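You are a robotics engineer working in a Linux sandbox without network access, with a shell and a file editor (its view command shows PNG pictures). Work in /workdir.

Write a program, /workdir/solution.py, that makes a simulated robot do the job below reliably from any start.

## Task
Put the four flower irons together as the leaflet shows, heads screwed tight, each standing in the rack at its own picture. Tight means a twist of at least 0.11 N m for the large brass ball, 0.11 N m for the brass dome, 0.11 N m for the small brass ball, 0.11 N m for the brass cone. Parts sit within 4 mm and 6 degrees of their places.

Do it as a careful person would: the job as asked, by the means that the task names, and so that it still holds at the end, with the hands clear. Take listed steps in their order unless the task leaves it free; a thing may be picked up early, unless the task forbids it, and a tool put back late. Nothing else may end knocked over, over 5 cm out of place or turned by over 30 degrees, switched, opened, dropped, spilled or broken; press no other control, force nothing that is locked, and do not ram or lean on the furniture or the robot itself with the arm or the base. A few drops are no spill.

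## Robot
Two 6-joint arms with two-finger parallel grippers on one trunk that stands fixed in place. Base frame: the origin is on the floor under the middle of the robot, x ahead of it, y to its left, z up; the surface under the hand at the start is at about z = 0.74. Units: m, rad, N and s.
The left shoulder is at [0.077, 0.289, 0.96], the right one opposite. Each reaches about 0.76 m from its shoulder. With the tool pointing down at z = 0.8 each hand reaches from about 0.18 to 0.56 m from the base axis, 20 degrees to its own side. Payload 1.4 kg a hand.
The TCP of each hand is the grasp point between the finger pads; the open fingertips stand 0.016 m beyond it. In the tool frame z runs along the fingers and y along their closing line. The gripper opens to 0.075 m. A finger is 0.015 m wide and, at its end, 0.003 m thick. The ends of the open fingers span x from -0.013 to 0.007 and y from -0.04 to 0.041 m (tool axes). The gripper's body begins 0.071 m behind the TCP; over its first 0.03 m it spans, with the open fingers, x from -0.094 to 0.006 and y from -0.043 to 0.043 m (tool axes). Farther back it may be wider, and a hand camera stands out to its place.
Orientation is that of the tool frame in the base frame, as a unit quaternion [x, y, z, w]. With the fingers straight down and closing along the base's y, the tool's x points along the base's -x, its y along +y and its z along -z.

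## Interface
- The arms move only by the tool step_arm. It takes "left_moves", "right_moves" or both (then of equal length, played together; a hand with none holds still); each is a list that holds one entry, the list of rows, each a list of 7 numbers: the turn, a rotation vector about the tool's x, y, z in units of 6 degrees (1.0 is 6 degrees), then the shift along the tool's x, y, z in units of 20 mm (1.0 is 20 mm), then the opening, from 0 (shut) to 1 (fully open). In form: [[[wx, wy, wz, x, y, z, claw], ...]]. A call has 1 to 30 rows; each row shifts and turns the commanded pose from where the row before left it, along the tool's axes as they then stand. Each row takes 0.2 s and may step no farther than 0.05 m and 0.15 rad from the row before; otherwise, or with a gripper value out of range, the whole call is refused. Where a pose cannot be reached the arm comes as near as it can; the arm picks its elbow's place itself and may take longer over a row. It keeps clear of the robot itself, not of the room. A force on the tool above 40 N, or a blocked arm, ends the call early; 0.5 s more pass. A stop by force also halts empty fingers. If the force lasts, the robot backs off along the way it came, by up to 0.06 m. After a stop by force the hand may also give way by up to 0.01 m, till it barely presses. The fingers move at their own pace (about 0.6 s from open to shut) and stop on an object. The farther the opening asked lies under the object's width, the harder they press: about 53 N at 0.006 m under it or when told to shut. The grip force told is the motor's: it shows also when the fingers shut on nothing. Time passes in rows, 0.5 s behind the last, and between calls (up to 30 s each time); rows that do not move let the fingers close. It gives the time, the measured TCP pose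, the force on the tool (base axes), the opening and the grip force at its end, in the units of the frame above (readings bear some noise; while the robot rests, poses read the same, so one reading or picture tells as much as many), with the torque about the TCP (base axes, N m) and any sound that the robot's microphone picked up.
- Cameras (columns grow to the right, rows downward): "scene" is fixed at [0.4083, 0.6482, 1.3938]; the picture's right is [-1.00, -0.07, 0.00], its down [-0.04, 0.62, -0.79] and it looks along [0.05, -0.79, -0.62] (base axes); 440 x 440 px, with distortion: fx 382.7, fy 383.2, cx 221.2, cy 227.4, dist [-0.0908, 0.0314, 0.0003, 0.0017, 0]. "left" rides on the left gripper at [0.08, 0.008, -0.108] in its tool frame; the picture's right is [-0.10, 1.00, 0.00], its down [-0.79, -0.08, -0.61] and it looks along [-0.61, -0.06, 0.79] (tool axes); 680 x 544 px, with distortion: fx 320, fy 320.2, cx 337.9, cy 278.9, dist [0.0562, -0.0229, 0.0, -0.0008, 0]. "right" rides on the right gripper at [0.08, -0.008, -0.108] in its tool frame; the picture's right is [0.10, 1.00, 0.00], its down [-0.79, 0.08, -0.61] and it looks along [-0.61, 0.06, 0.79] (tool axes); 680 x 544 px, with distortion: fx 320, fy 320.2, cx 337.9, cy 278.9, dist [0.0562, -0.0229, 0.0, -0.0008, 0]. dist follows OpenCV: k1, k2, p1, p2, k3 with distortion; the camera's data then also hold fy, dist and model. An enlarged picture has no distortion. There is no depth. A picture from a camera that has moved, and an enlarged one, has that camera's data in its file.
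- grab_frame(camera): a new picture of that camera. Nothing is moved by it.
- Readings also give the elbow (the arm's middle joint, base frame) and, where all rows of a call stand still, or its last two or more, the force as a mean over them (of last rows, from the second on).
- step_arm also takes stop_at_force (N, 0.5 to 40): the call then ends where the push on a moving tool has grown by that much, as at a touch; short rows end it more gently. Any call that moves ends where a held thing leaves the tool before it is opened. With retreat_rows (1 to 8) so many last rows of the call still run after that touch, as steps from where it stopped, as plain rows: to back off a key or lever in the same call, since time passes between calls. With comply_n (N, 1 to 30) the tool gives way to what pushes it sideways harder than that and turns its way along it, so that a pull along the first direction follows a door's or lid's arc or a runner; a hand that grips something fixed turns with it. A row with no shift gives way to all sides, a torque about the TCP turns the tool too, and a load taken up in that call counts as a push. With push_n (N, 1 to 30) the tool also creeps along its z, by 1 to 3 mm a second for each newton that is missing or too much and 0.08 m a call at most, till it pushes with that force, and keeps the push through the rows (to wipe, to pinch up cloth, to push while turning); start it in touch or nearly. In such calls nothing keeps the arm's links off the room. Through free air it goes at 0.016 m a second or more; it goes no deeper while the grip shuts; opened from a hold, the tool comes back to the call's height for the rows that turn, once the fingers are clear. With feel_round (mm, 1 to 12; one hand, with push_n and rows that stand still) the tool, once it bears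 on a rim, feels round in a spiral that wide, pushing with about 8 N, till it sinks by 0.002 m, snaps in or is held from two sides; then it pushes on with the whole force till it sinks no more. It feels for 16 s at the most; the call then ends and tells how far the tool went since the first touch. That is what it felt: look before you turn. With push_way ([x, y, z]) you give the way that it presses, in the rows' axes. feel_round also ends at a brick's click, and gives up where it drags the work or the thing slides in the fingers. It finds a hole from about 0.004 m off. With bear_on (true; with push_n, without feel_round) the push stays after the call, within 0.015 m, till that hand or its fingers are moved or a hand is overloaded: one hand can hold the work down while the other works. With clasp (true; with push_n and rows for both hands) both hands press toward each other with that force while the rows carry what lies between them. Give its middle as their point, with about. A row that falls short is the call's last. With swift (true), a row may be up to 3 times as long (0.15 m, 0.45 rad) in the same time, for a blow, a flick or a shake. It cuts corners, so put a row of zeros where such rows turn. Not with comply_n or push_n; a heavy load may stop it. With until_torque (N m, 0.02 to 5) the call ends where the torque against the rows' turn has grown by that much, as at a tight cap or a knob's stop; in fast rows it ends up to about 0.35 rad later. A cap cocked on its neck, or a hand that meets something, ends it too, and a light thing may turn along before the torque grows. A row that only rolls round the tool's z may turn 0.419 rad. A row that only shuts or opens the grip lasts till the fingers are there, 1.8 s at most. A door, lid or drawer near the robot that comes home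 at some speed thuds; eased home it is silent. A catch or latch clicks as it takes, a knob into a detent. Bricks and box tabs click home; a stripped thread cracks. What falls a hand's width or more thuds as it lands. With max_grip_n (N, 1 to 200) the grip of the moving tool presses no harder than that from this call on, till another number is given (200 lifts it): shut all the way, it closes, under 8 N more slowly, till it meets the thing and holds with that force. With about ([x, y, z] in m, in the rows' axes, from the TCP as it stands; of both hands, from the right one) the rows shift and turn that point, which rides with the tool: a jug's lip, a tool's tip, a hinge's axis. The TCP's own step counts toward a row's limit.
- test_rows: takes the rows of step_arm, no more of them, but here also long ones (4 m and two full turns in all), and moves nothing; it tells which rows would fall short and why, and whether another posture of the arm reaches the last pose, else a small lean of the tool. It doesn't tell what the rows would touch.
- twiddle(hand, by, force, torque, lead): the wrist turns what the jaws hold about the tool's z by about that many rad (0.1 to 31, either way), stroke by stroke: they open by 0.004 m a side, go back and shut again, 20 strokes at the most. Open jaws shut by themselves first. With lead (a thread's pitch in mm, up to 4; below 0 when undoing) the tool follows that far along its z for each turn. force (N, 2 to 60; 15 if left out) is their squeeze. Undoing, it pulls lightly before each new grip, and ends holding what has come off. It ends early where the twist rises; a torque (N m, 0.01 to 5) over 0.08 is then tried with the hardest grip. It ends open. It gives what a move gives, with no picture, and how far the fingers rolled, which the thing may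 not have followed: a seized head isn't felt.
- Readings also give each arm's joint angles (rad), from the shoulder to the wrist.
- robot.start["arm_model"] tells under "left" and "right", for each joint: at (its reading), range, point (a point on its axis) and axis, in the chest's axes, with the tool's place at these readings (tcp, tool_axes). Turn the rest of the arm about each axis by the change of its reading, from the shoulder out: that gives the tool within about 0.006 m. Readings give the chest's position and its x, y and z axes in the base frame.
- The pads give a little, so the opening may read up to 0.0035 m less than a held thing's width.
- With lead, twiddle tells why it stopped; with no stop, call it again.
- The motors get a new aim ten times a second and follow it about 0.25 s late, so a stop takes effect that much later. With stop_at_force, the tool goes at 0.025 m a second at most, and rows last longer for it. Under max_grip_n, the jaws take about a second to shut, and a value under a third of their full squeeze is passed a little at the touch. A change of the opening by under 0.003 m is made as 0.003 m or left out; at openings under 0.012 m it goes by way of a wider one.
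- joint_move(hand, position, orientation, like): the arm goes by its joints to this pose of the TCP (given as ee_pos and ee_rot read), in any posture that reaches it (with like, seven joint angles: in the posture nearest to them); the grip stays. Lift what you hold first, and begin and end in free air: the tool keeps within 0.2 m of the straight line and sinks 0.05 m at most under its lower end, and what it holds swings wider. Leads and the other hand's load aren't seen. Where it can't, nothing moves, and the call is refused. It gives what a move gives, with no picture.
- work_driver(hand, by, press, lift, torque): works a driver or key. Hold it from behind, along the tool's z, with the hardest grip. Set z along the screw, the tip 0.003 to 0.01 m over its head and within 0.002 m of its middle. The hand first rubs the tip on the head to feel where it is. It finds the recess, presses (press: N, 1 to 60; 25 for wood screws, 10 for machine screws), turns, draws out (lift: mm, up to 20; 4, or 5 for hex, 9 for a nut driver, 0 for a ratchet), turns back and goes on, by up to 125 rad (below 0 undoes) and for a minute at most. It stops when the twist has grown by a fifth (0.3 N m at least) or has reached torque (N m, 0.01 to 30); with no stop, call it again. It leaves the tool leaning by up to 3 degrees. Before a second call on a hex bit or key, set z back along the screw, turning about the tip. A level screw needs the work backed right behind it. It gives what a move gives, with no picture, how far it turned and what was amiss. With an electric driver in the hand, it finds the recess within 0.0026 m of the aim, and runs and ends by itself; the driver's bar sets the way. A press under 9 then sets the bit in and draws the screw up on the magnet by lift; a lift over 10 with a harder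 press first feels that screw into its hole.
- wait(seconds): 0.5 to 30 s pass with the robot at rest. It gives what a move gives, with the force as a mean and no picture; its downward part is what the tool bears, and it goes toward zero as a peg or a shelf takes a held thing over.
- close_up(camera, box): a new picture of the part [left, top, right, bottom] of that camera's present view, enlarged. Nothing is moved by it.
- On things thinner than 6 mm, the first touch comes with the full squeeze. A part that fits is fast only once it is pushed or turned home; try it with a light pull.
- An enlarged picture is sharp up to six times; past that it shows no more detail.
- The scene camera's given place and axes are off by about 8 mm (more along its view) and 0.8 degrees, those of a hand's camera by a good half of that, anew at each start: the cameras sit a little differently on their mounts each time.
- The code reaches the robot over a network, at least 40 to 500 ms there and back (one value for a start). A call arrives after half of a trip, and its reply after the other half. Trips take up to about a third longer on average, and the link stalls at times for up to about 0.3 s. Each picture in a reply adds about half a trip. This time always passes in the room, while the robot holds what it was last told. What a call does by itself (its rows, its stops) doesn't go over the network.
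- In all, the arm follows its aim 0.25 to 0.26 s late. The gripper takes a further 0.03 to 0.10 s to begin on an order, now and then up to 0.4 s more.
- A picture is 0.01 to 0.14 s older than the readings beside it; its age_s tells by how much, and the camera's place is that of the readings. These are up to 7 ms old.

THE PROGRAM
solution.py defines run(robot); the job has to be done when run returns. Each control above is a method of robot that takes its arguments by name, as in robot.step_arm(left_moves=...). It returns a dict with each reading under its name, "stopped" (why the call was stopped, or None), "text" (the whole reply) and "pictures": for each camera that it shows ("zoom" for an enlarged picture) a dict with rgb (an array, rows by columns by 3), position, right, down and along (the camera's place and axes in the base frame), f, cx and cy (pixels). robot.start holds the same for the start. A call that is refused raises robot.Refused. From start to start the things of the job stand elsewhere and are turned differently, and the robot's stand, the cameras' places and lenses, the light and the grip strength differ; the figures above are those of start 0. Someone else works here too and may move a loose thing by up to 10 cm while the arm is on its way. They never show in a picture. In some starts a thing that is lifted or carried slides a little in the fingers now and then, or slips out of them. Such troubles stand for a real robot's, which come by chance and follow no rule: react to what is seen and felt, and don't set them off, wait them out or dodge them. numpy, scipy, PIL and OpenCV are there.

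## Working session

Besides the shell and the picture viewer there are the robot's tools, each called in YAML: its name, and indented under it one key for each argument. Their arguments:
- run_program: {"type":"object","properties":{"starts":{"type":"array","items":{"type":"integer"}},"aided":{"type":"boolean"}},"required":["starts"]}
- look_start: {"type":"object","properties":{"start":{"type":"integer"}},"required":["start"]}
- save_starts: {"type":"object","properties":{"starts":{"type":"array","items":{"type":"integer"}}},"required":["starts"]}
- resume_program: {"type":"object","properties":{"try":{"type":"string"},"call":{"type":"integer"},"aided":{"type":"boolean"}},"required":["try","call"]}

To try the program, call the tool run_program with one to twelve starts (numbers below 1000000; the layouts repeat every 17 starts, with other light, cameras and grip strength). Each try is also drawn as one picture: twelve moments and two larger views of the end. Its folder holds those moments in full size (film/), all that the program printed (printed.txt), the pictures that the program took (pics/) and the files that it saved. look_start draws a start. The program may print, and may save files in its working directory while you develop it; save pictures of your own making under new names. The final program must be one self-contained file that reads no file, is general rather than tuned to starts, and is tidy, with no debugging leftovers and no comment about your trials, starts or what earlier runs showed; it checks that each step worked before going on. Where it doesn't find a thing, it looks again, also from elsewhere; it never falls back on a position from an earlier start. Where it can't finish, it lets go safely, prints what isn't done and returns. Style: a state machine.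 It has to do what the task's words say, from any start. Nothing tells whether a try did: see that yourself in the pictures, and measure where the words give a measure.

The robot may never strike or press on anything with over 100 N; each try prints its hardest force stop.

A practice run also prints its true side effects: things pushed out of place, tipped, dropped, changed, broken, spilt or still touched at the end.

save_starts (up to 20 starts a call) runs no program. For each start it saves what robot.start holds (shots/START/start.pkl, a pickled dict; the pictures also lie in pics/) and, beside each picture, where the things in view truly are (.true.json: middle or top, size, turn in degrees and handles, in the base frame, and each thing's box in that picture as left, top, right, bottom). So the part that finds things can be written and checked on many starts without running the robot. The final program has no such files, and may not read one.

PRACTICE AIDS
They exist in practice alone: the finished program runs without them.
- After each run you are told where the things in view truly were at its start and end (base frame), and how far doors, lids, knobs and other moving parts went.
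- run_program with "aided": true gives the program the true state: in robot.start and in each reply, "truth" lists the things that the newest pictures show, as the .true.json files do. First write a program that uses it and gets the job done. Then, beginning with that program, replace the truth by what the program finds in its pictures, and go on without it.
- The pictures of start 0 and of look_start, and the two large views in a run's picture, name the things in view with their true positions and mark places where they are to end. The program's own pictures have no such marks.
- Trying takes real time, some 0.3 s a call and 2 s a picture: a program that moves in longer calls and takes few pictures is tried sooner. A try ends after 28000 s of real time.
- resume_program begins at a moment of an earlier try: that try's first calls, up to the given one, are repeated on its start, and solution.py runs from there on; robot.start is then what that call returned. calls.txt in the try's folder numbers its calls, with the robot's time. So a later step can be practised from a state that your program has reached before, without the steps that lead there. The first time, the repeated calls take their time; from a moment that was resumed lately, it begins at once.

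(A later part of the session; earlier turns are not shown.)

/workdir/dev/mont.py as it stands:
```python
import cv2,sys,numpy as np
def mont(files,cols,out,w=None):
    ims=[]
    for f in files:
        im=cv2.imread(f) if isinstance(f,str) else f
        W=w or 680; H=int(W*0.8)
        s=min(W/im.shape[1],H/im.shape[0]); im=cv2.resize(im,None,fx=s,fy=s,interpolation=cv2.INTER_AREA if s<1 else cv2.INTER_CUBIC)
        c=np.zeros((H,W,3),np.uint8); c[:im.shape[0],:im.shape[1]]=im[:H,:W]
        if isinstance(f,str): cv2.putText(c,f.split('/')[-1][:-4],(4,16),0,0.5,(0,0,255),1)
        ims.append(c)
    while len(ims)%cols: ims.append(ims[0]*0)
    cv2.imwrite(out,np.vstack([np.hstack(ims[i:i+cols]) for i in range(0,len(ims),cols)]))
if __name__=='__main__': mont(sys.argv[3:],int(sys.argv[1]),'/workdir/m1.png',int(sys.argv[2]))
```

```bash
cd /workdir && awk '$1>=352 && $1<=408' runs/035_start18/log.txt | cut -c1-220 | grep -v "#  *\|sweep" | head -60; echo; awk '$1>=726 && $1<=783' runs/035_start23/log.txt | cut -c1-200 | head -70
```

```text
 352  593.4     fit#314 r guard sup 0.86 seen 0.78 [ 0.2  0.1 -0.2  0.1  0.2 -0. ]
 352  593.4    in hand foot [21.   0.3 26.8] slant 49.8 side -0.3
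 352  593.4     fit#315 r handle sup 0.91 seen 0.59 [ 0.5  0.1  0.9  0.3 -0.7  0. ]
 353  593.4     fit#316 l guard sup 0.93 seen 0.63 [ 0.1 -1.7 -0.3 -0.7  0.5  0. ]
 353  593.4     fit#317 l handle sup 0.90 seen 0.57 [ 0.1 -1.4  0.4 -0.8 -0.3  0. ]
 353  593.4   MEASURE [ 0.4 -0.9 15.1] sd [0.1 0.1 0.1] tilt [ 0.6 -1.1] true mid-axis [ 1. -1.] z 923.0 tilt 1 base tilt 0
 354  596.7     nudge r want [-0.4  0.9 -9.1  0.   0.   0. ] got [ 0.7  1.1 -8.3  0.2 -0.2  0.1] F [ 1.4  1.3 -0.1]
 355  596.7     fit#318 r guard sup 0.89 seen 0.78 [ 0.3  0.3 -0.1 -0.2 -0.3  0. ]
 355  596.7    in hand foot [20.8  0.3 27.2] slant 49.6 side -0.0
 355  596.7     fit#319 r handle sup 0.94 seen 0.64 [ 0.8  0.1  0.7  0.6 -0.9  0. ]
 356  596.7     fit#320 l guard sup 0.96 seen 0.63 [-0.5 -1.5 -0.1 -0.7  0.8  0. ]
 356  596.7     fit#321 l handle sup 0.90 seen 0.55 [ 0.2 -1.3  0.3 -0.7 -0.3  0. ]
 356  596.7   MEASURE [1.  0.6 7.1] sd [0.1 0.1 0.1] tilt [ 0.5 -0.7] true mid-axis [1. 1.] z 915.0 tilt 1 base tilt 0
 357  599.9     nudge r want [ -1.   -0.6 -13.6   0.    0.    0. ] got [ -0.8   0.9 -12.2   0.2  -0.2  -0. ] F [2.5 1.9 1.5]
 358  599.9     fit#322 r guard sup 0.90 seen 0.78 [-0.2 -0.2  0.1 -0.1  0.1  0. ]
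 358  599.9    in hand foot [20.9  0.2 26.9] slant 49.8 side 0.0
 358  599.9     fit#323 r handle sup 0.94 seen 0.51 [ 0.3  0.1  1.3  0.1 -0.3  0. ]
 359  599.9     fit#324 l guard sup 0.96 seen 0.61 [-0.5 -1.7 -0.4 -0.5  0.7  0. ]
 359  599.9     fit#325 l handle sup 0.91 seen 0.43 [-0.8  0.3  1.1 -0.2  0.4  0. ]
 359  599.9   MEASURE [-0.   0.8 -5.6] sd [0.1 0.1 0.1] tilt [ 0.3 -0.5] true mid-axis [0. 1.] z 903.0 tilt 1 base tilt 0
 360  604.5     nudge r want [  0.    0.  -34.1   0.    0.    0. ] got [ 6.   4.  -2.2  1.7 -2.9 -0.3] F [-0.7 -1.2  7. ]
 361  607.4     nudge r want [  0.    0.  -31.8   0.    0.    0. ] got [  1.7   0.1 -27.5   0.3  -1.   -0. ] F [-3.1 -1.7  5.8]
 361  607.4  > release
 364  612.7     glide r want [-18.1 -11.1  27.8   0.    0.    0. ] miss [-2.3 -2.1  1.4  0.2 -0.2  0. ] F [ 1.7  3.  -0.7]
 365  612.7     fit#326 l guard sup 0.95 seen 0.74 [ 0.1 -1.   0.5  0.1  0.2  0. ]
 365  612.7     fit#327 l handle sup 0.94 seen 0.23 [ 0.3 -0.3 -0.2  0.6  0.6  0. ]
 366  612.7     fit#328 r guard sup 0.95 seen 0.93 [-0.5 -0.   1.1  0.2 -0.2  0. ]
 366  612.7     fit#329 r handle sup 0.93 seen 0.34 [-0.1  0.2  0.7  0.6 -0.9  0. ]
 366  612.7   MEASURE [ -0.7  -0.5 -39.1] sd [0.1 0.1 0.1] tilt [-0.1 -0. ] true mid-axis [0. 0.] z 869.0 tilt 0 base tilt 0
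 366  612.7 STATE choose | guard for the brass cone | real 508
 368  621.5   plan setting the large brass ball on right cost 11.8 large brass ball mid [ 550.  -232.2  753.8] tilt 74 head -129 tool [ 542.2 -240.6  761.8] tilt 44 az 44 place None
 368  621.5 STATE pick | setting the large brass ball on | real 519
 368  621.5  > approach
 370  633.7  > find_again
 371  633.7     fit#330 r large brass ball sup 0.96 seen 1.00 [ 0.4  0.3 -0.1  8.4 -6.6  0.1]
 371  633.7     fit#331 r large brass ball sup 0.94 seen 1.00 [ 4.9  9.6 -5.9 -0.6  3.2  4.6]
 371  633.7     fit#332 r large brass ball sup 0.93 seen 1.00 [ 6.6 11.1 -5.   7.7 -2.7 -6.1]
 371  633.7  > approach
 373  642.2  > find_again
 374  642.2     fit#333 r large brass ball sup 0.71 seen 1.00 [ 1.  -1.1 -0.7 -5.   0.6 -3.1]
 374  642.2     fit#334 r large brass ball sup 0.98 seen 1.00 [ 1.6 -1.  -4.9  1.1  0.2  3.1]
 374  642.2     fit#335 r large brass ball sup 0.70 seen 1.00 [ 1.5 -1.5 -5.9  7.4 -0.5  4.3]
 374  642.2  > approach
 376  657.1  > find_again
 377  657.1     fit#336 r large brass ball sup 0.97 seen 1.00 [ 0.7  1.4 -0.4  3.2 -2.9 -0.7]
 377  657.1     fit#337 r large brass ball sup 0.94 seen 1.00 [ 5.4  8.4 -5.5 -0.5  3.6  5.6]
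 377  657.1     fit#338 r large brass ball sup 0.95 seen 1.00 [ 6.   8.3 -4.8  4.2 -1.6 -3.8]
 377  657.1  > approach
 379  665.1  > find_again
 380  665.1     fit#339 r large brass ball sup 0.69 seen 1.00 [ 1.  -0.5 -0.8 -4.5 -0.3 -4.7]
 380  665.1     fit#340 r large brass ball sup 0.97 seen 1.00 [ 1.5 -2.2 -4.9  0.8  0.5  2.9]
 380  665.1     fit#341 r large brass ball sup 0.71 seen 1.00 [  1.9  -2.1  -6.5  10.2 -12.6   8.2]
 380  665.1 TROUBLE the hand does not get at the large brass ball [('pick', 143)]
 380  665.1 STATE recover | setting the large brass ball on | real 555
 380  665.1  > withdraw
 381  674.2  > withdraw
 382  675.3 STATE inspect | setting the large brass ball on | real 559
 382  675.3  > check_rack
 385  684.8     fit#342 l rack sup 0.97 seen 0.58 [-0.3  0.5 -0.3 -0.1  0.1 -0. ]
 385  684.8  > check_seat

 726 1426.1     fit#402 l handle sup 0.98 seen 0.24 [-2.1  1.3 -1.8  0.2 -0.8  0. ]
 726 1426.1     fit#403 l rack sup 0.85 seen 0.07 [-0.9  2.6  1.9 -0.3 -0.2 -0.2]
 726 1426.1   MEASURE [ 0.1  0.2 -7.7] sd [0.1 0.2 0.8] tilt [ 0.2 -0.7] true mid-axis [0.4 1. ] z 849.0 tilt 1 base tilt 0
 727 1430.6     nudge r want [  0.    0.  -27.8   0.    0.    0. ] got [  0.3   0.1 -27.5   0.1  -0.1  -0.1] F [-0.2 -1.   0.7]
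 727 1430.6  > release
 730 1435.8     glide r want [-26.5  -2.9  22.7   0.    0.    0. ] miss [-3.5  3.2  3.4  0.  -0.   0.4] F [ 2.   1.5 -1.7]
 731 1435.8     fit#404 l handle sup 0.97 seen 0.27 [-0.1  2.3  0.1 -1.  -0.1  0. ]
 731 1435.8     fit#405 l rack sup 0.97 seen 0.07 [ 0.1  1.2 -0.3 -0.1  0.1 -0.1]
 732 1435.8     fit#406 r handle sup 1.00 seen 0.39 [2.  0.8 0.7 0.  0.4 0. ]
 732 1435.8     fit#407 r rack sup 0.59 seen 0.25 [-0.7 -0.1  0.4  0.1 -0.3 -0.1]
 732 1435.8   MEASURE [ -0.2   0.4 -34.9] sd [0.2 0.3 0.4] tilt [ 0.2 -0.2] true mid-axis [0.4 1. ] z 822.0 tilt 0 base tilt 0
 732 1435.8 STATE choose | screwing the brass dome tight | real 1347
 733 1440.7    sweep l 1 to [290.6 357.6 986.2] miss [-0.6  2.4  3.8  0.4  0.4  0.4]
 734 1446.0    sweep r 2 to [ 291.2 -360.3  986.5] miss [-1.2  0.3  3.5 -0.  -0.2  0.2]
 734 1446.0   plan setting the small brass ball on left cost inf small brass ball mid [760.2  61.8 752.6] tilt 66 head -145 tool [758.   60.3 752.7] tilt 134 az -145 place None
 734 1446.0 STATE pick | setting the small brass ball on | real 1352
 734 1446.0 TROUBLE no grip brings the small brass ball to its seat [('pick', 125)]
 734 1446.0 STATE recover | setting the small brass ball on | real 1352
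 734 1446.0  > withdraw
 735 1448.0  > withdraw
 736 1449.2 STATE inspect | setting the small brass ball on | real 1353
 736 1449.2  > check_rack
 737 1452.5    sweep l 1 to [418.3  68.8 941.4] miss [ 1.4 -0.5  0.4  0.3  0.3 -0.3]
 738 1452.5     fit#408 l rack sup 0.98 seen 0.51 [ 0.3  1.5  0.5 -0.2 -0.1 -0. ]
 738 1452.5  > check_seat
 739 1456.5    sweep l 1 to [417.4 -10.  943. ] miss [-0.6  0.9 -1.   0.5  0.3  0.1]
 740 1456.5     fit#409 l handle sup 0.92 seen 0.35 [ 0.5  0.3 -1.7  0.1 -0.1  0. ]
 740 1456.5  > check_seat
 741 1456.5     fit#410 l guard sup 0.91 seen 0.79 [ 1.  -0.5  0.2  0.2  0.2  0. ]
 741 1456.5  > check_seat
 742 1462.5    sweep l 2 to [460.9  88.  944.8] miss [ 1.2  2.8 -1.4  0.1  0.9  0.4]
 743 1462.5     fit#411 l large brass ball sup 0.96 seen 1.00 [ 0.5  1.9  0.5 -0.1 -0.6  0. ]
 744 1462.5     fit#412 l large brass ball sup 0.94 seen 1.00 [ 0.6  1.8  0.5 -0.1 -0.6  0. ]
 744 1462.5     fit#413 l guard sup 0.97 seen 0.70 [ 2.1 -0.   0.   0.1  0.2  0. ]
 745 1462.5     fit#414 r large brass ball sup 0.00 seen 0.00 [0. 0. 0. 0. 0. 0.]
 745 1462.5   MEASURE [-1.4  1.8  0.8] sd [1.4 1.2 1. ] tilt [0.1 0.6] true mid-axis [0. 1.] z 907.0 tilt 0 base tilt 0
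 745 1462.5  > check_seat
 746 1462.5     fit#415 l handle sup 1.00 seen 0.30 [ 0.3  1.5 -0.1  0.   0.1  0. ]
 746 1462.5  > check_seat
 747 1462.5     fit#416 l guard sup 0.97 seen 0.71 [1.7 1.5 0.2 0.1 0.4 0. ]
 747 1462.5  > check_seat
 748 1462.5     fit#417 l brass dome sup 0.92 seen 1.00 [ 1.   1.3 -0.1  0.1  0.1  0. ]
 749 1462.5     fit#418 l brass dome sup 0.90 seen 1.00 [ 1.1  1.3 -0.2  0.2  0.1  0. ]
 749 1462.5     fit#419 l guard sup 0.97 seen 0.70 [1.7 1.4 0.3 0.  0.4 0. ]
 750 1462.5     fit#420 r brass dome sup 0.00 seen 0.00 [0. 0. 0. 0. 0. 0.]
 750 1462.5   MEASURE [-0.7 -0.1 -0.2] sd [1.6 0.7 1.2] tilt [-0.2 -0.1] true mid-axis [-1.  0.] z 901.0 tilt 0 base tilt 0
 750 1462.5  > check_seat
 751 1470.7    sweep l 1 to [426.2   7.6 931.2] miss [ 0.7  0.3  3.7  0.4 -0.2  0.1]
 752 1470.7     fit#421 l handle sup 0.89 seen 0.42 [-0.2  1.5  0.   0.   0.7  0. ]
 752 1470.7  > check_seat
 753 1470.7     fit#422 l guard sup 0.86 seen 0.94 [ 0.1  1.8  1.   0.1 -0.   0. ]
 753 1470.7  > check_seat
 754 1474.8    sweep l 1 to [418.   93.2 991.8] miss [0.6 3.3 1.2 0.4 0.4 0.1]
 755 1474.8     fit#423 l small brass ball sup 0.00 seen 0.00 [0. 0. 0. 0. 0. 0.]
 756 1477.9    sweep l 1 to [ 455.3   92.  1009. ] miss [ 1.9 -0.   1.7 -0.1  0.1  0.3]
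 757 1477.9     fit#424 l small brass ball sup 0.00 seen 0.00 [0. 0. 0. 0. 0. 0.]
 758 1482.3    sweep l 1 to [426.7 173.8 926.8] miss [1.3 3.5 1.6 0.3 0.6 0.7]
 759 1482.3     fit#425 l small brass ball sup 0.00 seen 0.00 [0. 0. 0. 0. 0. 0.]
 759 1482.3  > check_seat
 760 1482.3     fit#426 l handle sup 0.94 seen 0.39 [ 1.   0.9 -1.4  0.6 -0.1  0. ]
 760 1482.3  > check_seat
 761 1482.3     fit#427 l guard sup 0.96 seen 0.87 [1.9 1.  0.2 0.1 0.6 0. ]
 761 1482.3  > check_seat
 761 1482.3 STATE survey | setting the small brass ball on | real 1379
 762 1487.0    sweep l 1 to [615.3  92.4 961.9] miss [ 4.3  3.6 -0.8  0.1  0.2  0.2]
 764 1487.0     fit#428 l brass cone sup 0.79 seen 1.00 [ 24.    2.4 -22.2   1.3   9.8   0. ]
 764 1487.0     fit#429 l small brass ball sup 0.43 seen 1.00 [ 7.6 -0.5 -5.7  4.7 11.2  0. ]
 764 1487.0     fit#430 l brass cone sup 0.69 seen 1.00 [ 17.1   1.9 -15.4  -0.2 -15.1   1.8]
 764 1487.0     fit#431 l small brass ball sup 0.45 seen 1.00 [ 12.    1.2 -11.6  -0.1 -10.4   1.2]
 765 1487.0     fit#432 l brass cone sup 0.79 seen 1.00 [ 24.4   1.9 -22.    1.2  10.5   0. ]
```

```bash
cd /workdir && R=runs/035_start18; python3 dev/mont.py 3 520 $R/f0330.jpg $R/f0331.jpg $R/f0332.jpg $R/f0333.jpg $R/f0334.jpg $R/f0335.jpg && cp m1.png m2.png; grep -n "small brass ball" runs/035_start23/log.txt | head -24 | cut -c1-150; grep CHECK runs/035_start18/log.txt | head -13 | cut -c1-150
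```

```text
76:  63  110.8     fit#49 r small brass ball sup 0.00 seen 0.00 [0. 0. 0. 0. 0. 0.]
78:  63  110.8     fit#51 r small brass ball sup 0.40 seen 1.00 [  3.9   2.1  -4.4  10.  -11.9   0. ]
85:  72  127.4     fit#56 r small brass ball sup 0.82 seen 1.00 [  0.1  -0.9  -1.1 -13.2  14.2  -5.7]
86:  72  127.4     fit#57 r small brass ball sup 0.55 seen 1.00 [  7.    5.8  -4.7  11.4 -10.5   0. ]
111:  90  169.6 CHECK small brass ball mid [760.2  61.8 752.6] tilt 66 head -145 err [524.  147.6   3.6] true tilt 85 yaw -160.0
249: 151  284.0   plan handle for the small brass ball left cost 1.5 handle mid [320.7 176.8 759. ] tilt 91 head 13 tool [315.6 175.6 768.6] tilt 25 a
250: 151  284.0 STATE pick | handle for the small brass ball | real 204
266: 159  298.0 STATE place | handle for the small brass ball | real 212
311: 179  330.1 STATE choose | handle for the small brass ball | real 243
444: 241  451.2   plan guard for the small brass ball left cost 1.6 guard mid [ 261.1 -151.   756. ] tilt 0 head 34 tool [ 260.5 -148.4  767.1] tilt 4
445: 241  451.2 STATE pick | guard for the small brass ball | real 333
463: 251  469.5 STATE place | guard for the small brass ball | real 343
502: 269  499.3 STATE choose | guard for the small brass ball | real 371
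1157: 734 1446.0   plan setting the small brass ball on left cost inf small brass ball mid [760.2  61.8 752.6] tilt 66 head -145 tool [758.   60.3 752
1158: 734 1446.0 STATE pick | setting the small brass ball on | real 1352
1159: 734 1446.0 TROUBLE no grip brings the small brass ball to its seat [('pick', 125)]
1160: 734 1446.0 STATE recover | setting the small brass ball on | real 1352
1163: 736 1449.2 STATE inspect | setting the small brass ball on | real 1353
1196: 755 1474.8     fit#423 l small brass ball sup 0.00 seen 0.00 [0. 0. 0. 0. 0. 0.]
1198: 757 1477.9     fit#424 l small brass ball sup 0.00 seen 0.00 [0. 0. 0. 0. 0. 0.]
1200: 759 1482.3     fit#425 l small brass ball sup 0.00 seen 0.00 [0. 0. 0. 0. 0. 0.]
1206: 761 1482.3 STATE survey | setting the small brass ball on | real 1379
1209: 764 1487.0     fit#429 l small brass ball sup 0.43 seen 1.00 [ 7.6 -0.5 -5.7  4.7 11.2  0. ]
1211: 764 1487.0     fit#431 l small brass ball sup 0.45 seen 1.00 [ 12.    1.2 -11.6  -0.1 -10.4   1.2]
 124  183.8 CHECK large brass ball mid [ 550.  -232.2  753.8] tilt 74 head -129 err [ 0.4 -1.2 -0.2] true tilt 73 yaw 51.0
 124  183.8 CHECK brass dome mid [ 462.5 -134.2  754.1] tilt 0 head 54 err [-0.2 -1.4 -0.9] true tilt 0 yaw -108.0
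 124  183.8 CHECK brass cone mid [367.3   9.  749.3] tilt 110 head 8 err [ 0.3 -1.3  0.3] true tilt 110 yaw 8.0
 124  183.8 CHECK guard mid [ 698.1 -130.3  756.3] tilt 0 head 15 err [ 1.3 -1.1 -0.7] true tilt 0 yaw 109.0
 124  183.8 CHECK guard mid [600.1 -76.7 756.1] tilt 0 head 47 err [ 1.2 -0.7 -0.9] true tilt 0 yaw 16.0
 124  183.8 CHECK handle mid [322.5  92.7 758. ] tilt 91 head 38 err [ 1.4 -0.7  1. ] true tilt 90 yaw -53.0
 124  183.8 CHECK guard mid [415.8  81.8 756.2] tilt 0 head 124 err [ 0.7  0.5 -0.8] true tilt 0 yaw -153.0
 124  183.8 CHECK guard mid [452.2  21.4 756.3] tilt 0 head 122 err [ 1.2  0.1 -0.7] true tilt 0 yaw -116.0
 124  183.8 CHECK handle mid [287.2 137.4 758.1] tilt 91 head 37 err [-0.  -0.1  1.1] true tilt 90 yaw -53.0
 124  183.8 CHECK handle mid [256.1 178.8 758.3] tilt 91 head 37 err [-0.2  0.2  1.3] true tilt 90 yaw -53.0
 124  183.8 CHECK handle mid [223.  222.  758.5] tilt 91 head 37 err [-0.3 -0.6  1.5] true tilt 90 yaw -53.0
 124  183.8 CHECK small brass ball mid [ 593.  -327.7  749.8] tilt 86 head 153 err [ 0.6 -2.7  0.8] true tilt 86 yaw -92.0
```

View /workdir/m2.png

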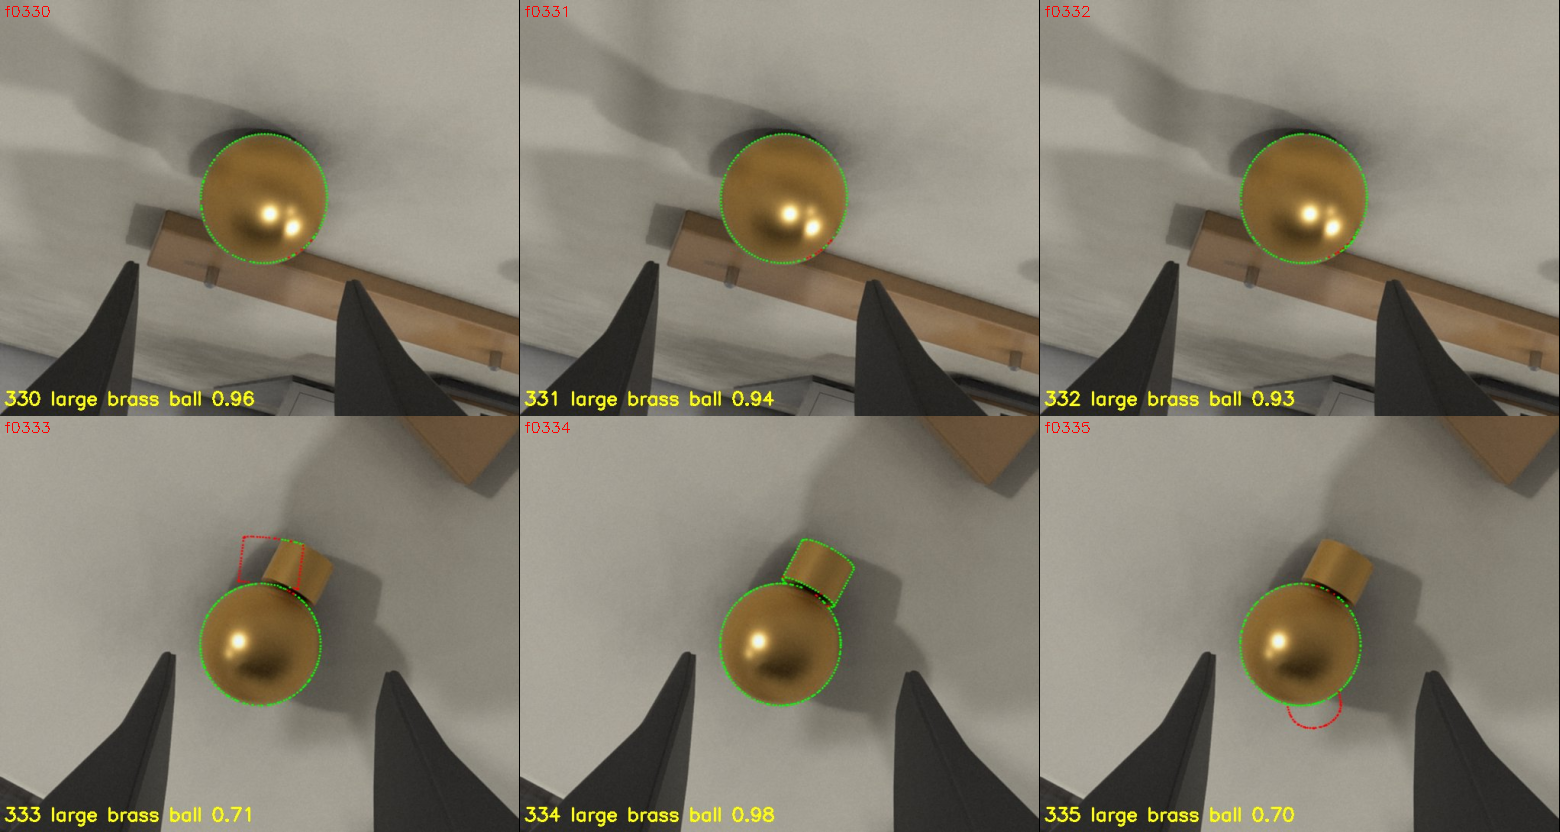

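```bash
cd /workdir && awk '$1>=428 && $1<=500' runs/035_start32/log.txt | cut -c1-190 | grep -v "  # \|sweep\|rack sup\|check_seat" | head -75; awk '$1>=96 && $1<=104' runs/035_start32/log.txt | cut -c1-190 | grep -v "  # \|sweep"
```

```text
 429  678.3  > find_again
 430  678.3     fit#316 r large brass ball sup 0.96 seen 1.00 [-5.8 -3.3 -1.7  1.9 -0.7  3.6]
 430  678.3     fit#317 r large brass ball sup 0.95 seen 1.00 [-0.9  1.9 -5.   1.1  1.1 -2.2]
 430  678.3     fit#318 r large brass ball sup 0.64 seen 1.00 [-0.7  1.6 -5.2 -3.2 -0.9  0.6]
 430  678.3  > grasp
 431  681.3     glide r want [ -5.4  -0.3 -34.2   1.7   0.3   4.5] miss [ 0.7  1.   1.9  0.1 -0.2  0. ] F [2.  0.8 0.4]
 432  682.6     nudge r want [ 0.7  1.   1.9  0.1 -0.2  0. ] got [0.1 0.6 0.  0.2 0.  0.4] F [ 2.6  1.1 -0.2]
 433  683.6     nudge r want [ 0.5  0.4  1.8 -0.1 -0.2 -0.4] got [-0.4 -1.1  1.1 -0.4 -0.1 -0.5] F [ 0.5 -0.6 -1. ]
 434  684.6     nudge r want [ 0.9  1.5  0.7  0.4 -0.1  0.1] got [ 1.5  2.1  2.   0.7 -0.4  0. ] F [ 1.7  0.6 -1.4]
 435  685.8     nudge r want [-0.5 -0.6 -1.3 -0.3  0.3  0.1] got [ 0.6  0.2  0.5 -0.  -0.   0.1] F [3.3 3.4 0.3]
 435  685.8    settle r [ 0.7  1.   1.9  0.1 -0.2  0. ] -> [-1.1 -0.8 -1.8 -0.2  0.3 -0. ] F [3.3 3.4 0.3] T [-0.01  0.03 -0.02] w 45.5
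 436  687.6    shut r 30 got 27.0 F [0.5 0.2 2.3] T [0.06 0.   0.  ] w 30.8
 436  687.6  > lift
 437  690.4     glide r want [ 0.  0. 22.  0.  0.  0.] miss [-0.   0.9  0.9  0.1 -0.1 -0.3] F [ 1.   1.  -2.6]
 437  690.4    settle r [-0.   0.9  0.9  0.1 -0.1 -0.3] -> [-0.   0.9  0.9  0.1 -0.1 -0.3] F [ 1.   1.  -2.6] T [-0.01 -0.04  0.01] w 30.8
 438  690.4     fit#319 r large brass ball sup 0.89 seen 0.82 [-0.2  0.2 -0.1  0.7  0.3 -0.4]
 438  690.4    in hand foot [25.   0.2 17.1] slant 69.4 side -0.4
 438  690.4 STATE place | setting the large brass ball on | real 574
 438  690.4   leaving right cost 0.2 large brass ball mid [ 400.4 -124.   774.4] tilt 71 head 106 tool [ 605.7 -199.4  919.5] tilt 69 az 8 place None
 438  690.4  > mount
 440  697.1     fit#320 r large brass ball sup 0.87 seen 0.81 [ 0.1  0.   0.  -0.1  0.  -0. ]
 440  697.1    in hand foot [25.   0.2 17.2] slant 69.4 side -0.3
 440  697.1  > watch
 441  702.0  > lead_in
 441  702.0  > line_up
 442  702.0     fit#321 r large brass ball sup 0.87 seen 0.79 [ 0.3  0.  -0.  -0.1 -0.1  0. ]
 442  702.0    in hand foot [24.9  0.2 17.5] slant 69.3 side -0.2
 442  702.0     fit#322 r handle sup 0.67 seen 0.07 [-0.6  0.6 -1.8  0.2 -0.2  0. ]
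 443  702.0     fit#323 l large brass ball sup 0.82 seen 0.48 [-0.7 -1.7  2.7 -0.1  0.6 -0. ]
 443  702.0     fit#324 l handle sup 0.97 seen 0.30 [-0.1 -2.3 -0.   0.7  0.9  0. ]
 443  702.0   MEASURE [-0.3  0.5 25.3] sd [0.1 0.1 0.1] tilt [ 0.4 -0.2] true mid-axis [-1.  1.] z 938.0 tilt 0 base tilt 0
 444  704.9     nudge r want [  0.3  -0.5 -11.    0.    0.    0. ] got [ 0.7 -0.3 -8.8  0.  -0.3 -0.1] F [-0.5  0.  -0.1]
 445  704.9     fit#325 r large brass ball sup 0.87 seen 0.79 [-0.1 -0.1  0.   0.  -0.1  0. ]
 445  704.9    in hand foot [24.9  0.1 17.5] slant 69.3 side -0.3
 445  704.9     fit#326 r handle sup 0.40 seen 0.24 [ 1.  -4.4  2.1  4.   2.3  0. ]
 446  704.9     fit#327 l large brass ball sup 0.86 seen 0.45 [-0.9 -1.6  3.  -0.2  0.6 -0. ]
 446  704.9     fit#328 l handle sup 0.98 seen 0.31 [-0.4 -2.3  0.5  0.4  0.7  0. ]
 446  704.9   MEASURE [-6.1  8.2 15.8] sd [0.1 0.1 0.1] tilt [0.4 0.2] true mid-axis [0. 1.] z 929.0 tilt 0 base tilt 0
 447  707.7     nudge r want [ 6.1 -8.2 -9.8  0.   0.   0. ] got [  4.9  -6.6 -12.6   0.2   0.4  -0.1] F [-2.1 -0.2  0.2]
 448  707.7     fit#329 r large brass ball sup 0.88 seen 0.80 [-0.   0.  -0.   0.4 -0.1  0. ]
 448  707.7    in hand foot [24.9  0.3 17.5] slant 69.2 side -0.6
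 448  707.7     fit#330 r handle sup 0.86 seen 0.13 [ 0.1 -0.4 -2.3 -0.6  0.9  0. ]
 449  707.7     fit#331 l large brass ball sup 0.83 seen 0.41 [-0.7 -2.3  2.8 -0.1  1.2  0. ]
 449  707.7     fit#332 l handle sup 0.97 seen 0.31 [-0.5 -2.3  0.1  0.9  1.   0. ]
 449  707.7   MEASURE [ 4.5 -5.7  4.1] sd [0.1 0.1 0.1] tilt [-0.2 -0.5] true mid-axis [ 4. -5.] z 917.0 tilt 0 base tilt 0
 450  710.5     nudge r want [-4.5  5.7 -0.6  0.   0.   0. ] got [-3.4  1.9 -2.8 -0.2  0.3 -0.1] F [ 2.2  0.1 -1.3]
 451  710.5     fit#333 r large brass ball sup 0.85 seen 0.76 [-0.1  0.   0.  -0.2  0.4  0. ]
 451  710.5    in hand foot [24.9  0.3 17.4] slant 69.5 side -0.5
 451  710.5     fit#334 r handle sup 0.80 seen 0.11 [-0.4  0.2 -0.2  0.3 -0.3  0. ]
 452  710.5     fit#335 l large brass ball sup 0.87 seen 0.39 [-0.8 -1.8  2.8 -0.4  0.7  0. ]
 452  710.5     fit#336 l handle sup 0.97 seen 0.24 [-0.5 -2.2  0.5  0.9  1.   0. ]
 452  710.5   MEASURE [ 1.3 -3.9 -0.6] sd [0.2 0.1 0.2] tilt [ 0.3 -0.9] true mid-axis [ 1. -4.] z 913.0 tilt 1 base tilt 0
 453  713.2     nudge r want [0.  0.  7.6 0.  0.  0. ] got [-0.2  0.   7.4  0.  -0.   0. ] F [-0.6 -0.4 -2.3]
 454  713.2     fit#337 r large brass ball sup 0.88 seen 0.79 [ 0.1  0.  -0.   0.3 -0.5 -0. ]
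 454  713.2    in hand foot [24.9  0.4 17.6] slant 69.0 side -0.7
 454  713.2     fit#338 r handle sup 0.80 seen 0.13 [-0.8 -0.2 -2.7 -0.1  0.   0. ]
 455  713.2     fit#339 l large brass ball sup 0.87 seen 0.42 [-0.6 -2.1  2.7 -0.1  1.3  0. ]
 455  713.2     fit#340 l handle sup 0.96 seen 0.30 [-0.4 -2.1  0.4  0.5  0.8  0. ]
 455  713.2   MEASURE [ 0.8 -3.7  8.9] sd [0.1 0.1 0.1] tilt [-0.1 -0.8] true mid-axis [ 1. -4.] z 921.0 tilt 1 base tilt 0
 456  715.9     nudge r want [-0.8  3.7 -2.   0.   0.   0. ] got [ 0.1  2.8  1.3  0.  -0.4  0.1] F [ 0.6  0.2 -0.3]
 457  715.9     fit#341 r large brass ball sup 0.88 seen 0.79 [ 0.  -0.  -0.  -0.2  0.  -0. ]
 457  715.9    in hand foot [24.9  0.3 17.6] slant 69.1 side -0.5
 457  715.9     fit#342 r handle sup 0.72 seen 0.11 [-1.1 -0.  -2.5 -0.2 -0.6  0. ]
 458  715.9     fit#343 l large brass ball sup 0.84 seen 0.42 [-0.4 -2.2  2.7  0.1  1.2  0. ]
 458  715.9     fit#344 l handle sup 0.98 seen 0.31 [-0.4 -2.   0.4  0.5  0.7  0. ]
 458  715.9   MEASURE [ 1.6 -1.3 10.1] sd [0.1 0.1 0.1] tilt [ 0.  -0.2] true mid-axis [ 1. -1.] z 922.0 tilt 0 base tilt 0
 459  717.8     nudge r want [-1.6  1.3 -2.   0.   0.   0. ] got [-2.   0.8 -3.  -0.1  0.3  0. ] F [-6.5 -2.3 -0.2]
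 460  717.8     fit#345 r large brass ball sup 0.89 seen 0.79 [-0.  -0.   0.  -0.1  0.  -0. ]
 460  717.8    in hand foot [24.9  0.2 17.5] slant 69.1 side -0.4
 460  717.8     fit#346 r handle sup 0.77 seen 0.15 [-1.6 -0.6 -2.3 -0.4 -1.   0. ]
 461  717.8     fit#347 l large brass ball sup 0.82 seen 0.39 [ 0.  -2.3  2.9  0.3  1.2 -0. ]
 461  717.8     fit#348 l handle sup 0.99 seen 0.31 [-0.2 -2.1  0.2  0.7  0.9  0. ]
 461  717.8   MEASURE [-0.4 -0.6  7. ] sd [0.1 0.1 0.1] tilt [ 0.3 -0.5] true mid-axis [-1.  0.] z 919.0 tilt 1 base tilt 0
 462  720.7     nudge r want [  0.4   0.6 -10.5   0.    0.    0. ] got [ 0.7  0.3 -6.8  0.1 -0.3  0. ] F [ 1.  -0.7  0.3]
 463  720.7     fit#349 r large brass ball sup 0.89 seen 0.76 [ 0.1  0.   0.  -0.1  0.1 -0. ]
  98  147.4 gauge [ 4.6 -2.8 -0.   0.   0.   1.6]
  98  147.4 CHECK handle mid [447.6 162.5 759. ] tilt 90 head 5 err [1.3 2.3 2. ] true tilt 90 yaw -87.0
  98  147.4 CHECK handle mid [451.7 107.2 759.4] tilt 90 head 5 err [0.9 1.8 2.4] true tilt 90 yaw -87.0
  98  147.4 CHECK handle mid [456.   55.3 759.4] tilt 90 head 5 err [0.8 1.8 2.5] true tilt 90 yaw -87.0
  98  147.4 CHECK large brass ball mid [ 405.6 -119.9  755. ] tilt 73 head 102 err [1.7 1.1 1.1] true tilt 73 yaw -109.0
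  98  147.4 CHECK small brass ball mid [461.7 -76.1 751.1] tilt 84 head 13 err [0.9 1.3 2.1] true tilt 84 yaw 116.0
  98  147.4 CHECK brass cone mid [ 385.7 -226.1  750.4] tilt 111 head -96 err [1.8 1.5 1.5] true tilt 110 yaw -98.0
  98  147.4 CHECK guard mid [ 406.4 -353.8  757.2] tilt 0 head -121 err [3.1 0.4 0.2] true tilt 0 yaw -4.0
  98  147.4 CHECK guard mid [ 351.4 -164.2  758.3] tilt 1 head 171 err [1.2 1.3 1.3] true tilt 0 yaw 82.0
  98  147.4 CHECK handle mid [458.4  -1.9 757.9] tilt 90 head 5 err [-0.4 -0.4  1. ] true tilt 90 yaw -87.0
  98  147.4 CHECK brass dome mid [ 463.  -267.3  765.5] tilt 155 head -21 err [-0.   1.1  2.5] true tilt 0 yaw 160.0
  98  147.4 CHECK guard mid [ 403.1 -290.8  755.6] tilt 0 head 131 err [ 0.5  0.3 -1.4] true tilt 0 yaw -68.0
  98  147.4 CHECK guard mid [ 640.9 -365.5  757.6] tilt 0 head 145 err [ 0.2 -2.8  0.6] true tilt 0 yaw 5.0
  98  147.4 STATE choose | set up | real 132
  98  147.4   plan handle for the large brass ball left cost 3.9 handle mid [447.6 162.5 759. ] tilt 90 head 5 tool [470.4 164.3 769.5] tilt 8 az -175 place None
  98  147.4 STATE pick | handle for the large brass ball | real 133
  98  147.4  > approach
 100  152.6  > find_again
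 101  152.6     fit#66 l handle sup 0.96 seen 0.85 [-2.3 -2.7 -0.5 -0.1  1.9 -0.2]
 101  152.6     fit#67 l handle sup 0.97 seen 0.85 [-2.9 -0.6  2.9 -0.1  1.6 -0.8]
 101  152.6  > grasp
 102  155.5     glide l want [ -6.2  -5.4 -36.4  -0.3   2.3  -0.4] miss [ 0.3 -0.3 -1.8 -0.   0.1 -0.2] F [-2.4  1.7 -0.1]
 103  156.5     nudge l want [ 0.3 -0.3 -1.8 -0.   0.1 -0.2] got [-0.1  0.2 -2.5 -0.   0.1 -0.4] F [-1.2  2.   0.8]
 103  156.5    settle l [ 0.3 -0.3 -1.8 -0.   0.1 -0.2] -> [ 0.5 -0.5  0.7  0.  -0.   0.2] F [-1.2  2.   0.8] T [0.02 0.   0.01] w 37.0
 104  158.3    shut l 40 got 35.1 F [-1.3  1.2  1. ] T [-0.01  0.01  0.02] w 26.0
 104  158.3 TROUBLE the fingers missed the handle [('pick', 140), ('grasp', 24)]
 104  158.3 STATE recover | handle for the large brass ball | real 138
 104  158.3  > withdraw
```

```bash
cd /workdir && sed -n '/^class Sight/,/^class Silhouettes/p' src/b_vision.py
```

```text
class Sight:
    """A shape's outline in one picture, and how it moves there when the shape's pose changes."""

    def __init__(self, picture, shape, pose, pivot, in_front, spacing=5):
        eye = picture.pose.p
        step = max(spacing * norm(pose.at(shape.middle) - eye) / picture.f, shape.radius / 60)
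        edge = shape.outline(pose.local(eye), step).placed(pose)
        self.whole = max(edge.weight.sum(), 1)
        edge = edge[picture.shows(edge.points)]
        for other, place in in_front:
            for rim in (-1.0 * MM, 1.0 * MM):
                edge = edge[~other.covers(place.local(edge.points + rim * edge.normals), place.local(eye))]
        self.picture, self.edge = picture, edge
        local = picture.pose.local(edge.points)
        self.uv = picture.project(edge.points)
        self.normal = unit((edge.normals @ picture.pose.R)[:, :2])
        lens = np.zeros((len(edge), 2, 3))
        lens[:, 0, 0] = lens[:, 1, 1] = 1
        lens[:, :, 2] = -local[:, :2] / local[:, 2:]
        lens = (lens * picture.f / local[:, 2, None, None]) @ picture.pose.R.T
        self.flow = np.concatenate([lens, np.cross((edge.points - pivot)[:, None], lens)], 2)
        self.slope = np.einsum("na,nak->nk", self.normal, self.flow)

    def match(self, twists, blur):
        """How well the outline meets the picture's edges after each twist."""
        uv = self.uv + np.einsum("nak,mk->mna", self.flow, twists, optimize=True)
        col, row = np.moveaxis(np.clip(uv + 0.5, 0, self.picture.size - 1).astype(int), -1, 0)
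        layer = np.rint(np.arctan2(self.normal[:, 1], self.normal[:, 0]) * BINS / 2 / np.pi).astype(int) % BINS
        worth = np.exp(-0.5 * (np.arange(256) / blur) ** 2)
        total = np.zeros(len(twists))
        for material in set(self.edge.material):
            pick = self.edge.material == material
            gaps = self.picture.field(material)[layer[pick], row[:, pick], col[:, pick]]
            total += worth[gaps] @ self.edge.weight[pick]
        return total

    def offsets(self, reach):
        """How far along its normal each point's edge lies (pixels), and whether one was found."""
        picture, count = self.picture, len(self.uv)
        span = np.arange(-reach - 1.5, reach + 1.6, 0.5)
        line = self.uv[:, None] + span[:, None] * self.normal[:, None]
        tangent = self.normal[:, None, ::-1] * [1, -1]
        signal = sum(sample(picture.signal, line + k * tangent) for k in (-1.5, 0, 1.5)) / 3
        change = (signal[:, 4:] - signal[:, :-4]) / 2
        strength = np.linalg.norm(change, axis=2)
        left, here, right = strength[:, :-2], strength[:, 1:-1], strength[:, 2:]
        place = span[3:-3] + 0.25 * (left - right) / np.minimum(left - 2 * here + right, -1e-9)
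        good = (here >= left) & (here > right) & (here > 0.7 * EDGE)
        good &= self.edge.contrast[:, None] * change[:, 1:-1, 0] >= 0
        for material in set(self.edge.material):
            pick = self.edge.material == material
            good[pick] &= picture.bounds(material, line[pick, 3:-3], self.normal[pick, None])
        merit = good * np.sqrt(here) * np.exp(-0.5 * (span[3:-3] / (0.6 * reach)) ** 2)
        best = merit.argmax(1)
        return np.clip(place[np.arange(count), best], -reach, reach), good.any(1)


class Fit:
    """Where a shape was found, how surely, and how much of its outline bears that out."""

    def __init__(self, pose, information, covariance, support=0.0, seen=0.0, size=0.0):
        self.pose, self.information, self.covariance = pose, information, covariance
        self.support, self.seen, self.merit = support, seen, size * (support - 0.4)


def search(sights, covariance, tries=1500):
    """The twist, within the given uncertainty, that best lays the outlines on the edges."""
    random = np.random.default_rng(0)
    values, vectors = np.linalg.eigh(covariance)
    root = vectors * np.sqrt(np.maximum(values, 0))
    flow = np.concatenate([sight.flow for sight in sights]) @ root
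    gains, modes = np.linalg.eigh(np.einsum("nak,nal->kl", flow, flow) / len(flow))
    root, gains = root @ modes, np.sqrt(np.maximum(gains, 1e-12))
    total = sum(sight.edge.weight.sum() for sight in sights)
    blur = np.clip(gains.max() / 4, 1.5, 8)
    guesses = np.r_[np.zeros((1, 6)), 1.3 * random.normal(size=(tries, 6))]
    while True:
        merit = sum(sight.match(guesses @ root.T, blur) for sight in sights) / total
        merit -= 0.004 * (guesses ** 2).sum(1)
        best = guesses[np.argsort(-merit)[:24]]
        if blur <= 1.0:
            return root @ best[0]
        jitter = np.minimum(0.8 * blur / gains, 0.6) * random.normal(size=(600, 6))
        guesses = np.r_[best, np.tile(best, (25, 1)) + jitter * random.uniform(0.2, 1, (600, 1))]
        blur *= 0.75


def fit(shape, guess, covariance, pictures, in_front=(), tries=1500):
    """Fit a shape to pictures from a guess (its covariance about the shape's middle), which stays if none fits."""
    centre = Pose(p=shape.middle)
    prior = pose = guess @ centre
    stiffness = np.linalg.inv(covariance + 1e-12 * np.eye(6))

    def look(spacing):
        sights = [Sight(picture, shape, pose @ centre.inv(), pose.p, in_front, spacing) for picture in pictures]
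        return [sight for sight in sights if len(sight.edge) >= 8]

    if tries and look(8):
        pose = pose.nudged(search(look(8), covariance, tries))
    result = unseen = Fit(guess, np.zeros((6, 6)), covariance)
    for reach in (6, 5, 4, 3, 3):
        sights = look(4)
        if not sights:
            break
        gap, found = (np.concatenate(part) for part in zip(*(sight.offsets(reach) for sight in sights)))
        slope = np.concatenate([sight.slope for sight in sights])
        weight = np.concatenate([sight.edge.weight for sight in sights])
        twist = np.zeros(6)
        for _ in range(4):
            miss = gap - slope @ twist
            trust = found * weight / (1 + (miss / (0.3 * reach)) ** 2) * min(1, 40 / len(gap))
            information = (slope.T * trust) @ slope / 0.6 ** 2
            pull = (slope.T * trust) @ gap / 0.6 ** 2 - stiffness @ pose.minus(prior)
            twist = np.linalg.solve(information + stiffness, pull)
        pose = pose.nudged(twist)
        support = weight @ (found & (np.abs(gap - slope @ twist) < 1.5)) / weight.sum()
        result = Fit(pose @ centre.inv(), information, np.linalg.inv(information + stiffness), support,
                     weight.sum() / sum(sight.whole for sight in sights), weight.sum())
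    return result if result.support > FAINT else unseen


class Silhouettes:
```

```bash
cd /workdir && awk '$1>=463 && $1<=520' runs/035_start32/log.txt | cut -c1-190 | grep -v "  # \|sweep\|rack sup\|check_seat" | head -64; R=runs/035_start32; python3 dev/mont.py 4 400 $R/f0066.jpg $R/f0322.jpg $R/f0326.jpg $R/f0330.jpg $R/f035{0,1,2,3}.jpg $R/f035{4,5,6}.jpg runs/035_start23/f0056.jpg
```

```text
 463  720.7     fit#349 r large brass ball sup 0.89 seen 0.76 [ 0.1  0.   0.  -0.1  0.1 -0. ]
 463  720.7    in hand foot [24.9  0.2 17.6] slant 69.2 side -0.3
 463  720.7     fit#350 r handle sup 0.83 seen 0.14 [-0.7 -0.2 -2.6 -0.  -0.9  0. ]
 464  720.7     fit#351 l large brass ball sup 0.87 seen 0.37 [-0.2 -1.7  2.8 -0.1  1.1 -0. ]
 464  720.7     fit#352 l handle sup 0.97 seen 0.24 [-0.  -2.1  0.1  1.1  1.1  0. ]
 464  720.7   MEASURE [ 0.6 -0.   0.4] sd [0.2 0.1 0.1] tilt [ 0.3 -0.3] true mid-axis [0. 0.] z 912.0 tilt 0 base tilt 0
 464  720.7  > release
 467  726.8     glide r want [-27.1  -3.9  21.7   0.    0.    0. ] miss [ 0.   1.1  1.3  0.1  0.  -0.1] F [ 2.5  0.  -0.4]
 468  726.8     fit#353 l large brass ball sup 0.93 seen 0.80 [-0.5 -1.1  1.1  0.   0.2  0. ]
 468  726.8     fit#354 l handle sup 0.99 seen 0.25 [-0.1 -2.2  0.1  0.8  0.7  0. ]
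 469  726.8     fit#355 r large brass ball sup 0.94 seen 1.00 [-0.2  0.1 -2.   0.2  0.1  0. ]
 469  726.8     fit#356 r handle sup 0.58 seen 0.17 [-1.2 -0.4  2.5 -0.1 -0.8  0. ]
 469  726.8   MEASURE [ 0.1 -0.  -5.3] sd [0.2 0.1 0.2] tilt [-0.1 -0.2] true mid-axis [0. 0.] z 911.0 tilt 0 base tilt 0
 469  726.8 TROUBLE the large brass ball is not in its seat [('place', 157), ('mount', 124)]
 469  726.8 STATE recover | setting the large brass ball on | real 615
 469  726.8  > withdraw
 470  728.7  > withdraw
 471  729.7 STATE inspect | setting the large brass ball on | real 616
 471  729.7  > check_rack
 476  741.1     fit#358 r handle sup 0.89 seen 0.34 [ 1.7 -1.7 -2.3  0.3  1.6  0. ]
 477  741.1     fit#359 r guard sup 0.93 seen 0.95 [ 0.4 -0.3 -0.3 -0.3  0.2  0. ]
 479  744.0     fit#360 r large brass ball sup 0.94 seen 1.00 [ 0.3 -0.6 -0.5 -0.6  0.6  0. ]
 481  748.1     fit#361 r handle sup 0.83 seen 0.42 [ 0.8 -0.7 -2.5 -0.5  0.7  0. ]
 482  748.1     fit#362 r guard sup 0.95 seen 0.95 [ 1.5 -0.5 -1.8 -0.2  0.5  0. ]
 484  753.7     fit#363 r handle sup 0.94 seen 0.38 [-0.7  0.6 -2.2  0.3  0.2  0. ]
 485  753.7     fit#364 r guard sup 0.95 seen 0.95 [-0.6  0.9 -1.3  0.3  0.1  0. ]
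 486  753.7     fit#365 r handle sup 0.99 seen 0.41 [-0.5  1.4 -1.8 -0.7  0.7  0. ]
 488  757.2     fit#366 r guard sup 0.94 seen 0.91 [-0.3 -0.7 -1.1  0.1  0.1  0. ]
 488  757.2 STATE choose | setting the large brass ball on | real 636
 489  761.4   plan screwing the large brass ball tight right cost 4.7 handle mid [ 612.8 -198.3  822. ] tilt 0 head 0 tool [ 607.8 -208.4  816.6] tilt 70 az 64 place None
 489  761.4 STATE pick | screwing the large brass ball tight | real 637
 489  761.4  > approach
 491  766.5  > find_again
 492  766.5     fit#367 r handle sup 0.91 seen 0.48 [-0.6  0.5 -2.2  0.8 -0.3  0. ]
 492  766.5  > grasp
 493  769.1     glide r want [ 11.6  30.3 -21.9   0.2  -0.8   0.6] miss [ 0.1  3.   0.4  0.1 -0.1  0. ] F [-2.1  0.5 -0.4]
 494  770.1     nudge r want [ 0.1  3.   0.4  0.1 -0.1  0. ] got [ 1.   3.9  0.6 -0.  -0.3  0.1] F [-0.2 -1.1  0.7]
 495  771.1     nudge r want [-1.  -0.9 -0.2  0.1  0.2 -0.1] got [-1.   0.6 -0.6  0.3  0.3 -0.2] F [ 2.   0.3 -0.3]
 496  772.1     nudge r want [ 0.1 -1.5  0.4 -0.2 -0.1  0.1] got [-0.  -0.2 -0.4 -0.3 -0.2  0.4] F [-6.7  0.7  0.6]
 497  773.1     nudge r want [ 0.1 -1.3  0.7  0.1  0.1 -0.3] got [ 0.5 -1.3  1.   0.3  0.1 -0.4] F [ 1.5  0.4 -0.1]
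 497  773.1    settle r [ 0.1  3.   0.4  0.1 -0.1  0. ] -> [-0.4 -0.  -0.2 -0.2 -0.   0.1] F [ 1.5  0.4 -0.1] T [-0.07 -0.01  0.01] w 36.8
 498  774.9    shut r 25 got 21.0 F [ 1.5  0.5 -0.1] T [-0.01  0.03 -0.02] w 21.7
 498  774.9  > lift
 499  780.0     glide r want [ 0.   0.  57.5  0.   0.   0. ] miss [ 1.5 -0.   2.3 -0.  -0.2 -0.2] F [ 1.3 -0.2 -2.7]
 499  780.0    settle r [ 1.5 -0.   2.3 -0.  -0.2 -0.2] -> [ 1.5 -0.   2.3 -0.  -0.2 -0.2] F [ 1.3 -0.2 -2.7] T [ 0.   -0.04  0.01] w 21.7
 500  780.0     fit#368 r handle sup 0.89 seen 0.52 [-1.  -1.9 -0.3  1.  -0.5 -0. ]
 500  780.0    in hand foot [59.   0.1 33.4] slant 68.1 side -0.0
 500  780.0 STATE screw | screwing the large brass ball tight | real 651
 500  780.0  > hold_up
 502  786.9    shut r 200 got 56.7 F [ 0.4 -0.5  0. ] T [-0.07  0.    0.03] w 21.4
 503  786.9     fit#369 r handle sup 1.00 seen 0.45 [ 0.8  0.8 -0.2 -0.3  0.4 -0.1]
 503  786.9    in hand foot [59.1  0.2 33.9] slant 68.7 side -0.1
 506  791.3    look#370 moved [ 1.5 -1.5  1.9] true ([0.317, 0.069, 0.945], 12, 150.0) ([0.331, 0.058, 0.857], 12, -150.0) dist 89.8
 508  794.8    look#371 moved [-0.  -0.4  0.7] true ([0.317, 0.069, 0.945], 12, 150.0) ([0.331, 0.058, 0.857], 12, -149.0) dist 89.8
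 509  796.9  > lean
 510  796.9    look#372 moved [-0.6  0.1 -0.6] true ([0.317, 0.069, 0.945], 12, 150.0) ([0.33, 0.058, 0.857], 12, -149.0) dist 89.6
 511  798.1     nudge l want [-0.5 -1.8 -0.5  0.1 -0.  -0. ] got [ 0.   0.2 -1.6  0.3  0.1 -0. ] F [-0.9  1.2 -0.1]
 512  799.3     nudge l want [-0.6 -2.1  1.1 -0.3 -0.1  0. ] got [-1.3 -2.4  0.1 -0.1 -0.  -0.1] F [-0.7  0.6 -0.6]
 512  799.3    settle l [-0.5 -1.8 -0.5  0.1 -0.  -0. ] -> [ 0.8  0.3  1.  -0.2 -0.1  0.1] F [-0.7  0.6 -0.6] T [ 0.01  0.01 -0.08] w 52.1
 513  801.9    shut l 15 got 16.2 F [ 0.1 -0.2  0.4] T [ 0.06 -0.03  0.02] w 30.1
 514  802.9    shut r 12 got 15.0 F [ 0.3 -1.  -1.3] T [ 0.03 -0.08  0.03] w 21.9
 516  806.9     nudge l want [ 2.6  0.5  2.1  0.  -0.2  0.3] got [1.6 0.8 0.4 0.1 0.4 0.1] F [-2.8 -0.3 -0.5]
 517  808.0     nudge l want [ 1.  -0.3  1.7 -0.  -0.6  0.2] got [ 1.   0.6 -0.4  0.5 -0.4  0.4] F [ 2.6 -0.9 -0.3]
 518  809.0     nudge l want [-0.1 -0.9  2.1 -0.5 -0.2 -0.2] got [-0.4  0.2  0.4 -0.2 -0.2 -0.1] F [ 0.1 -1.1  0.8]
```

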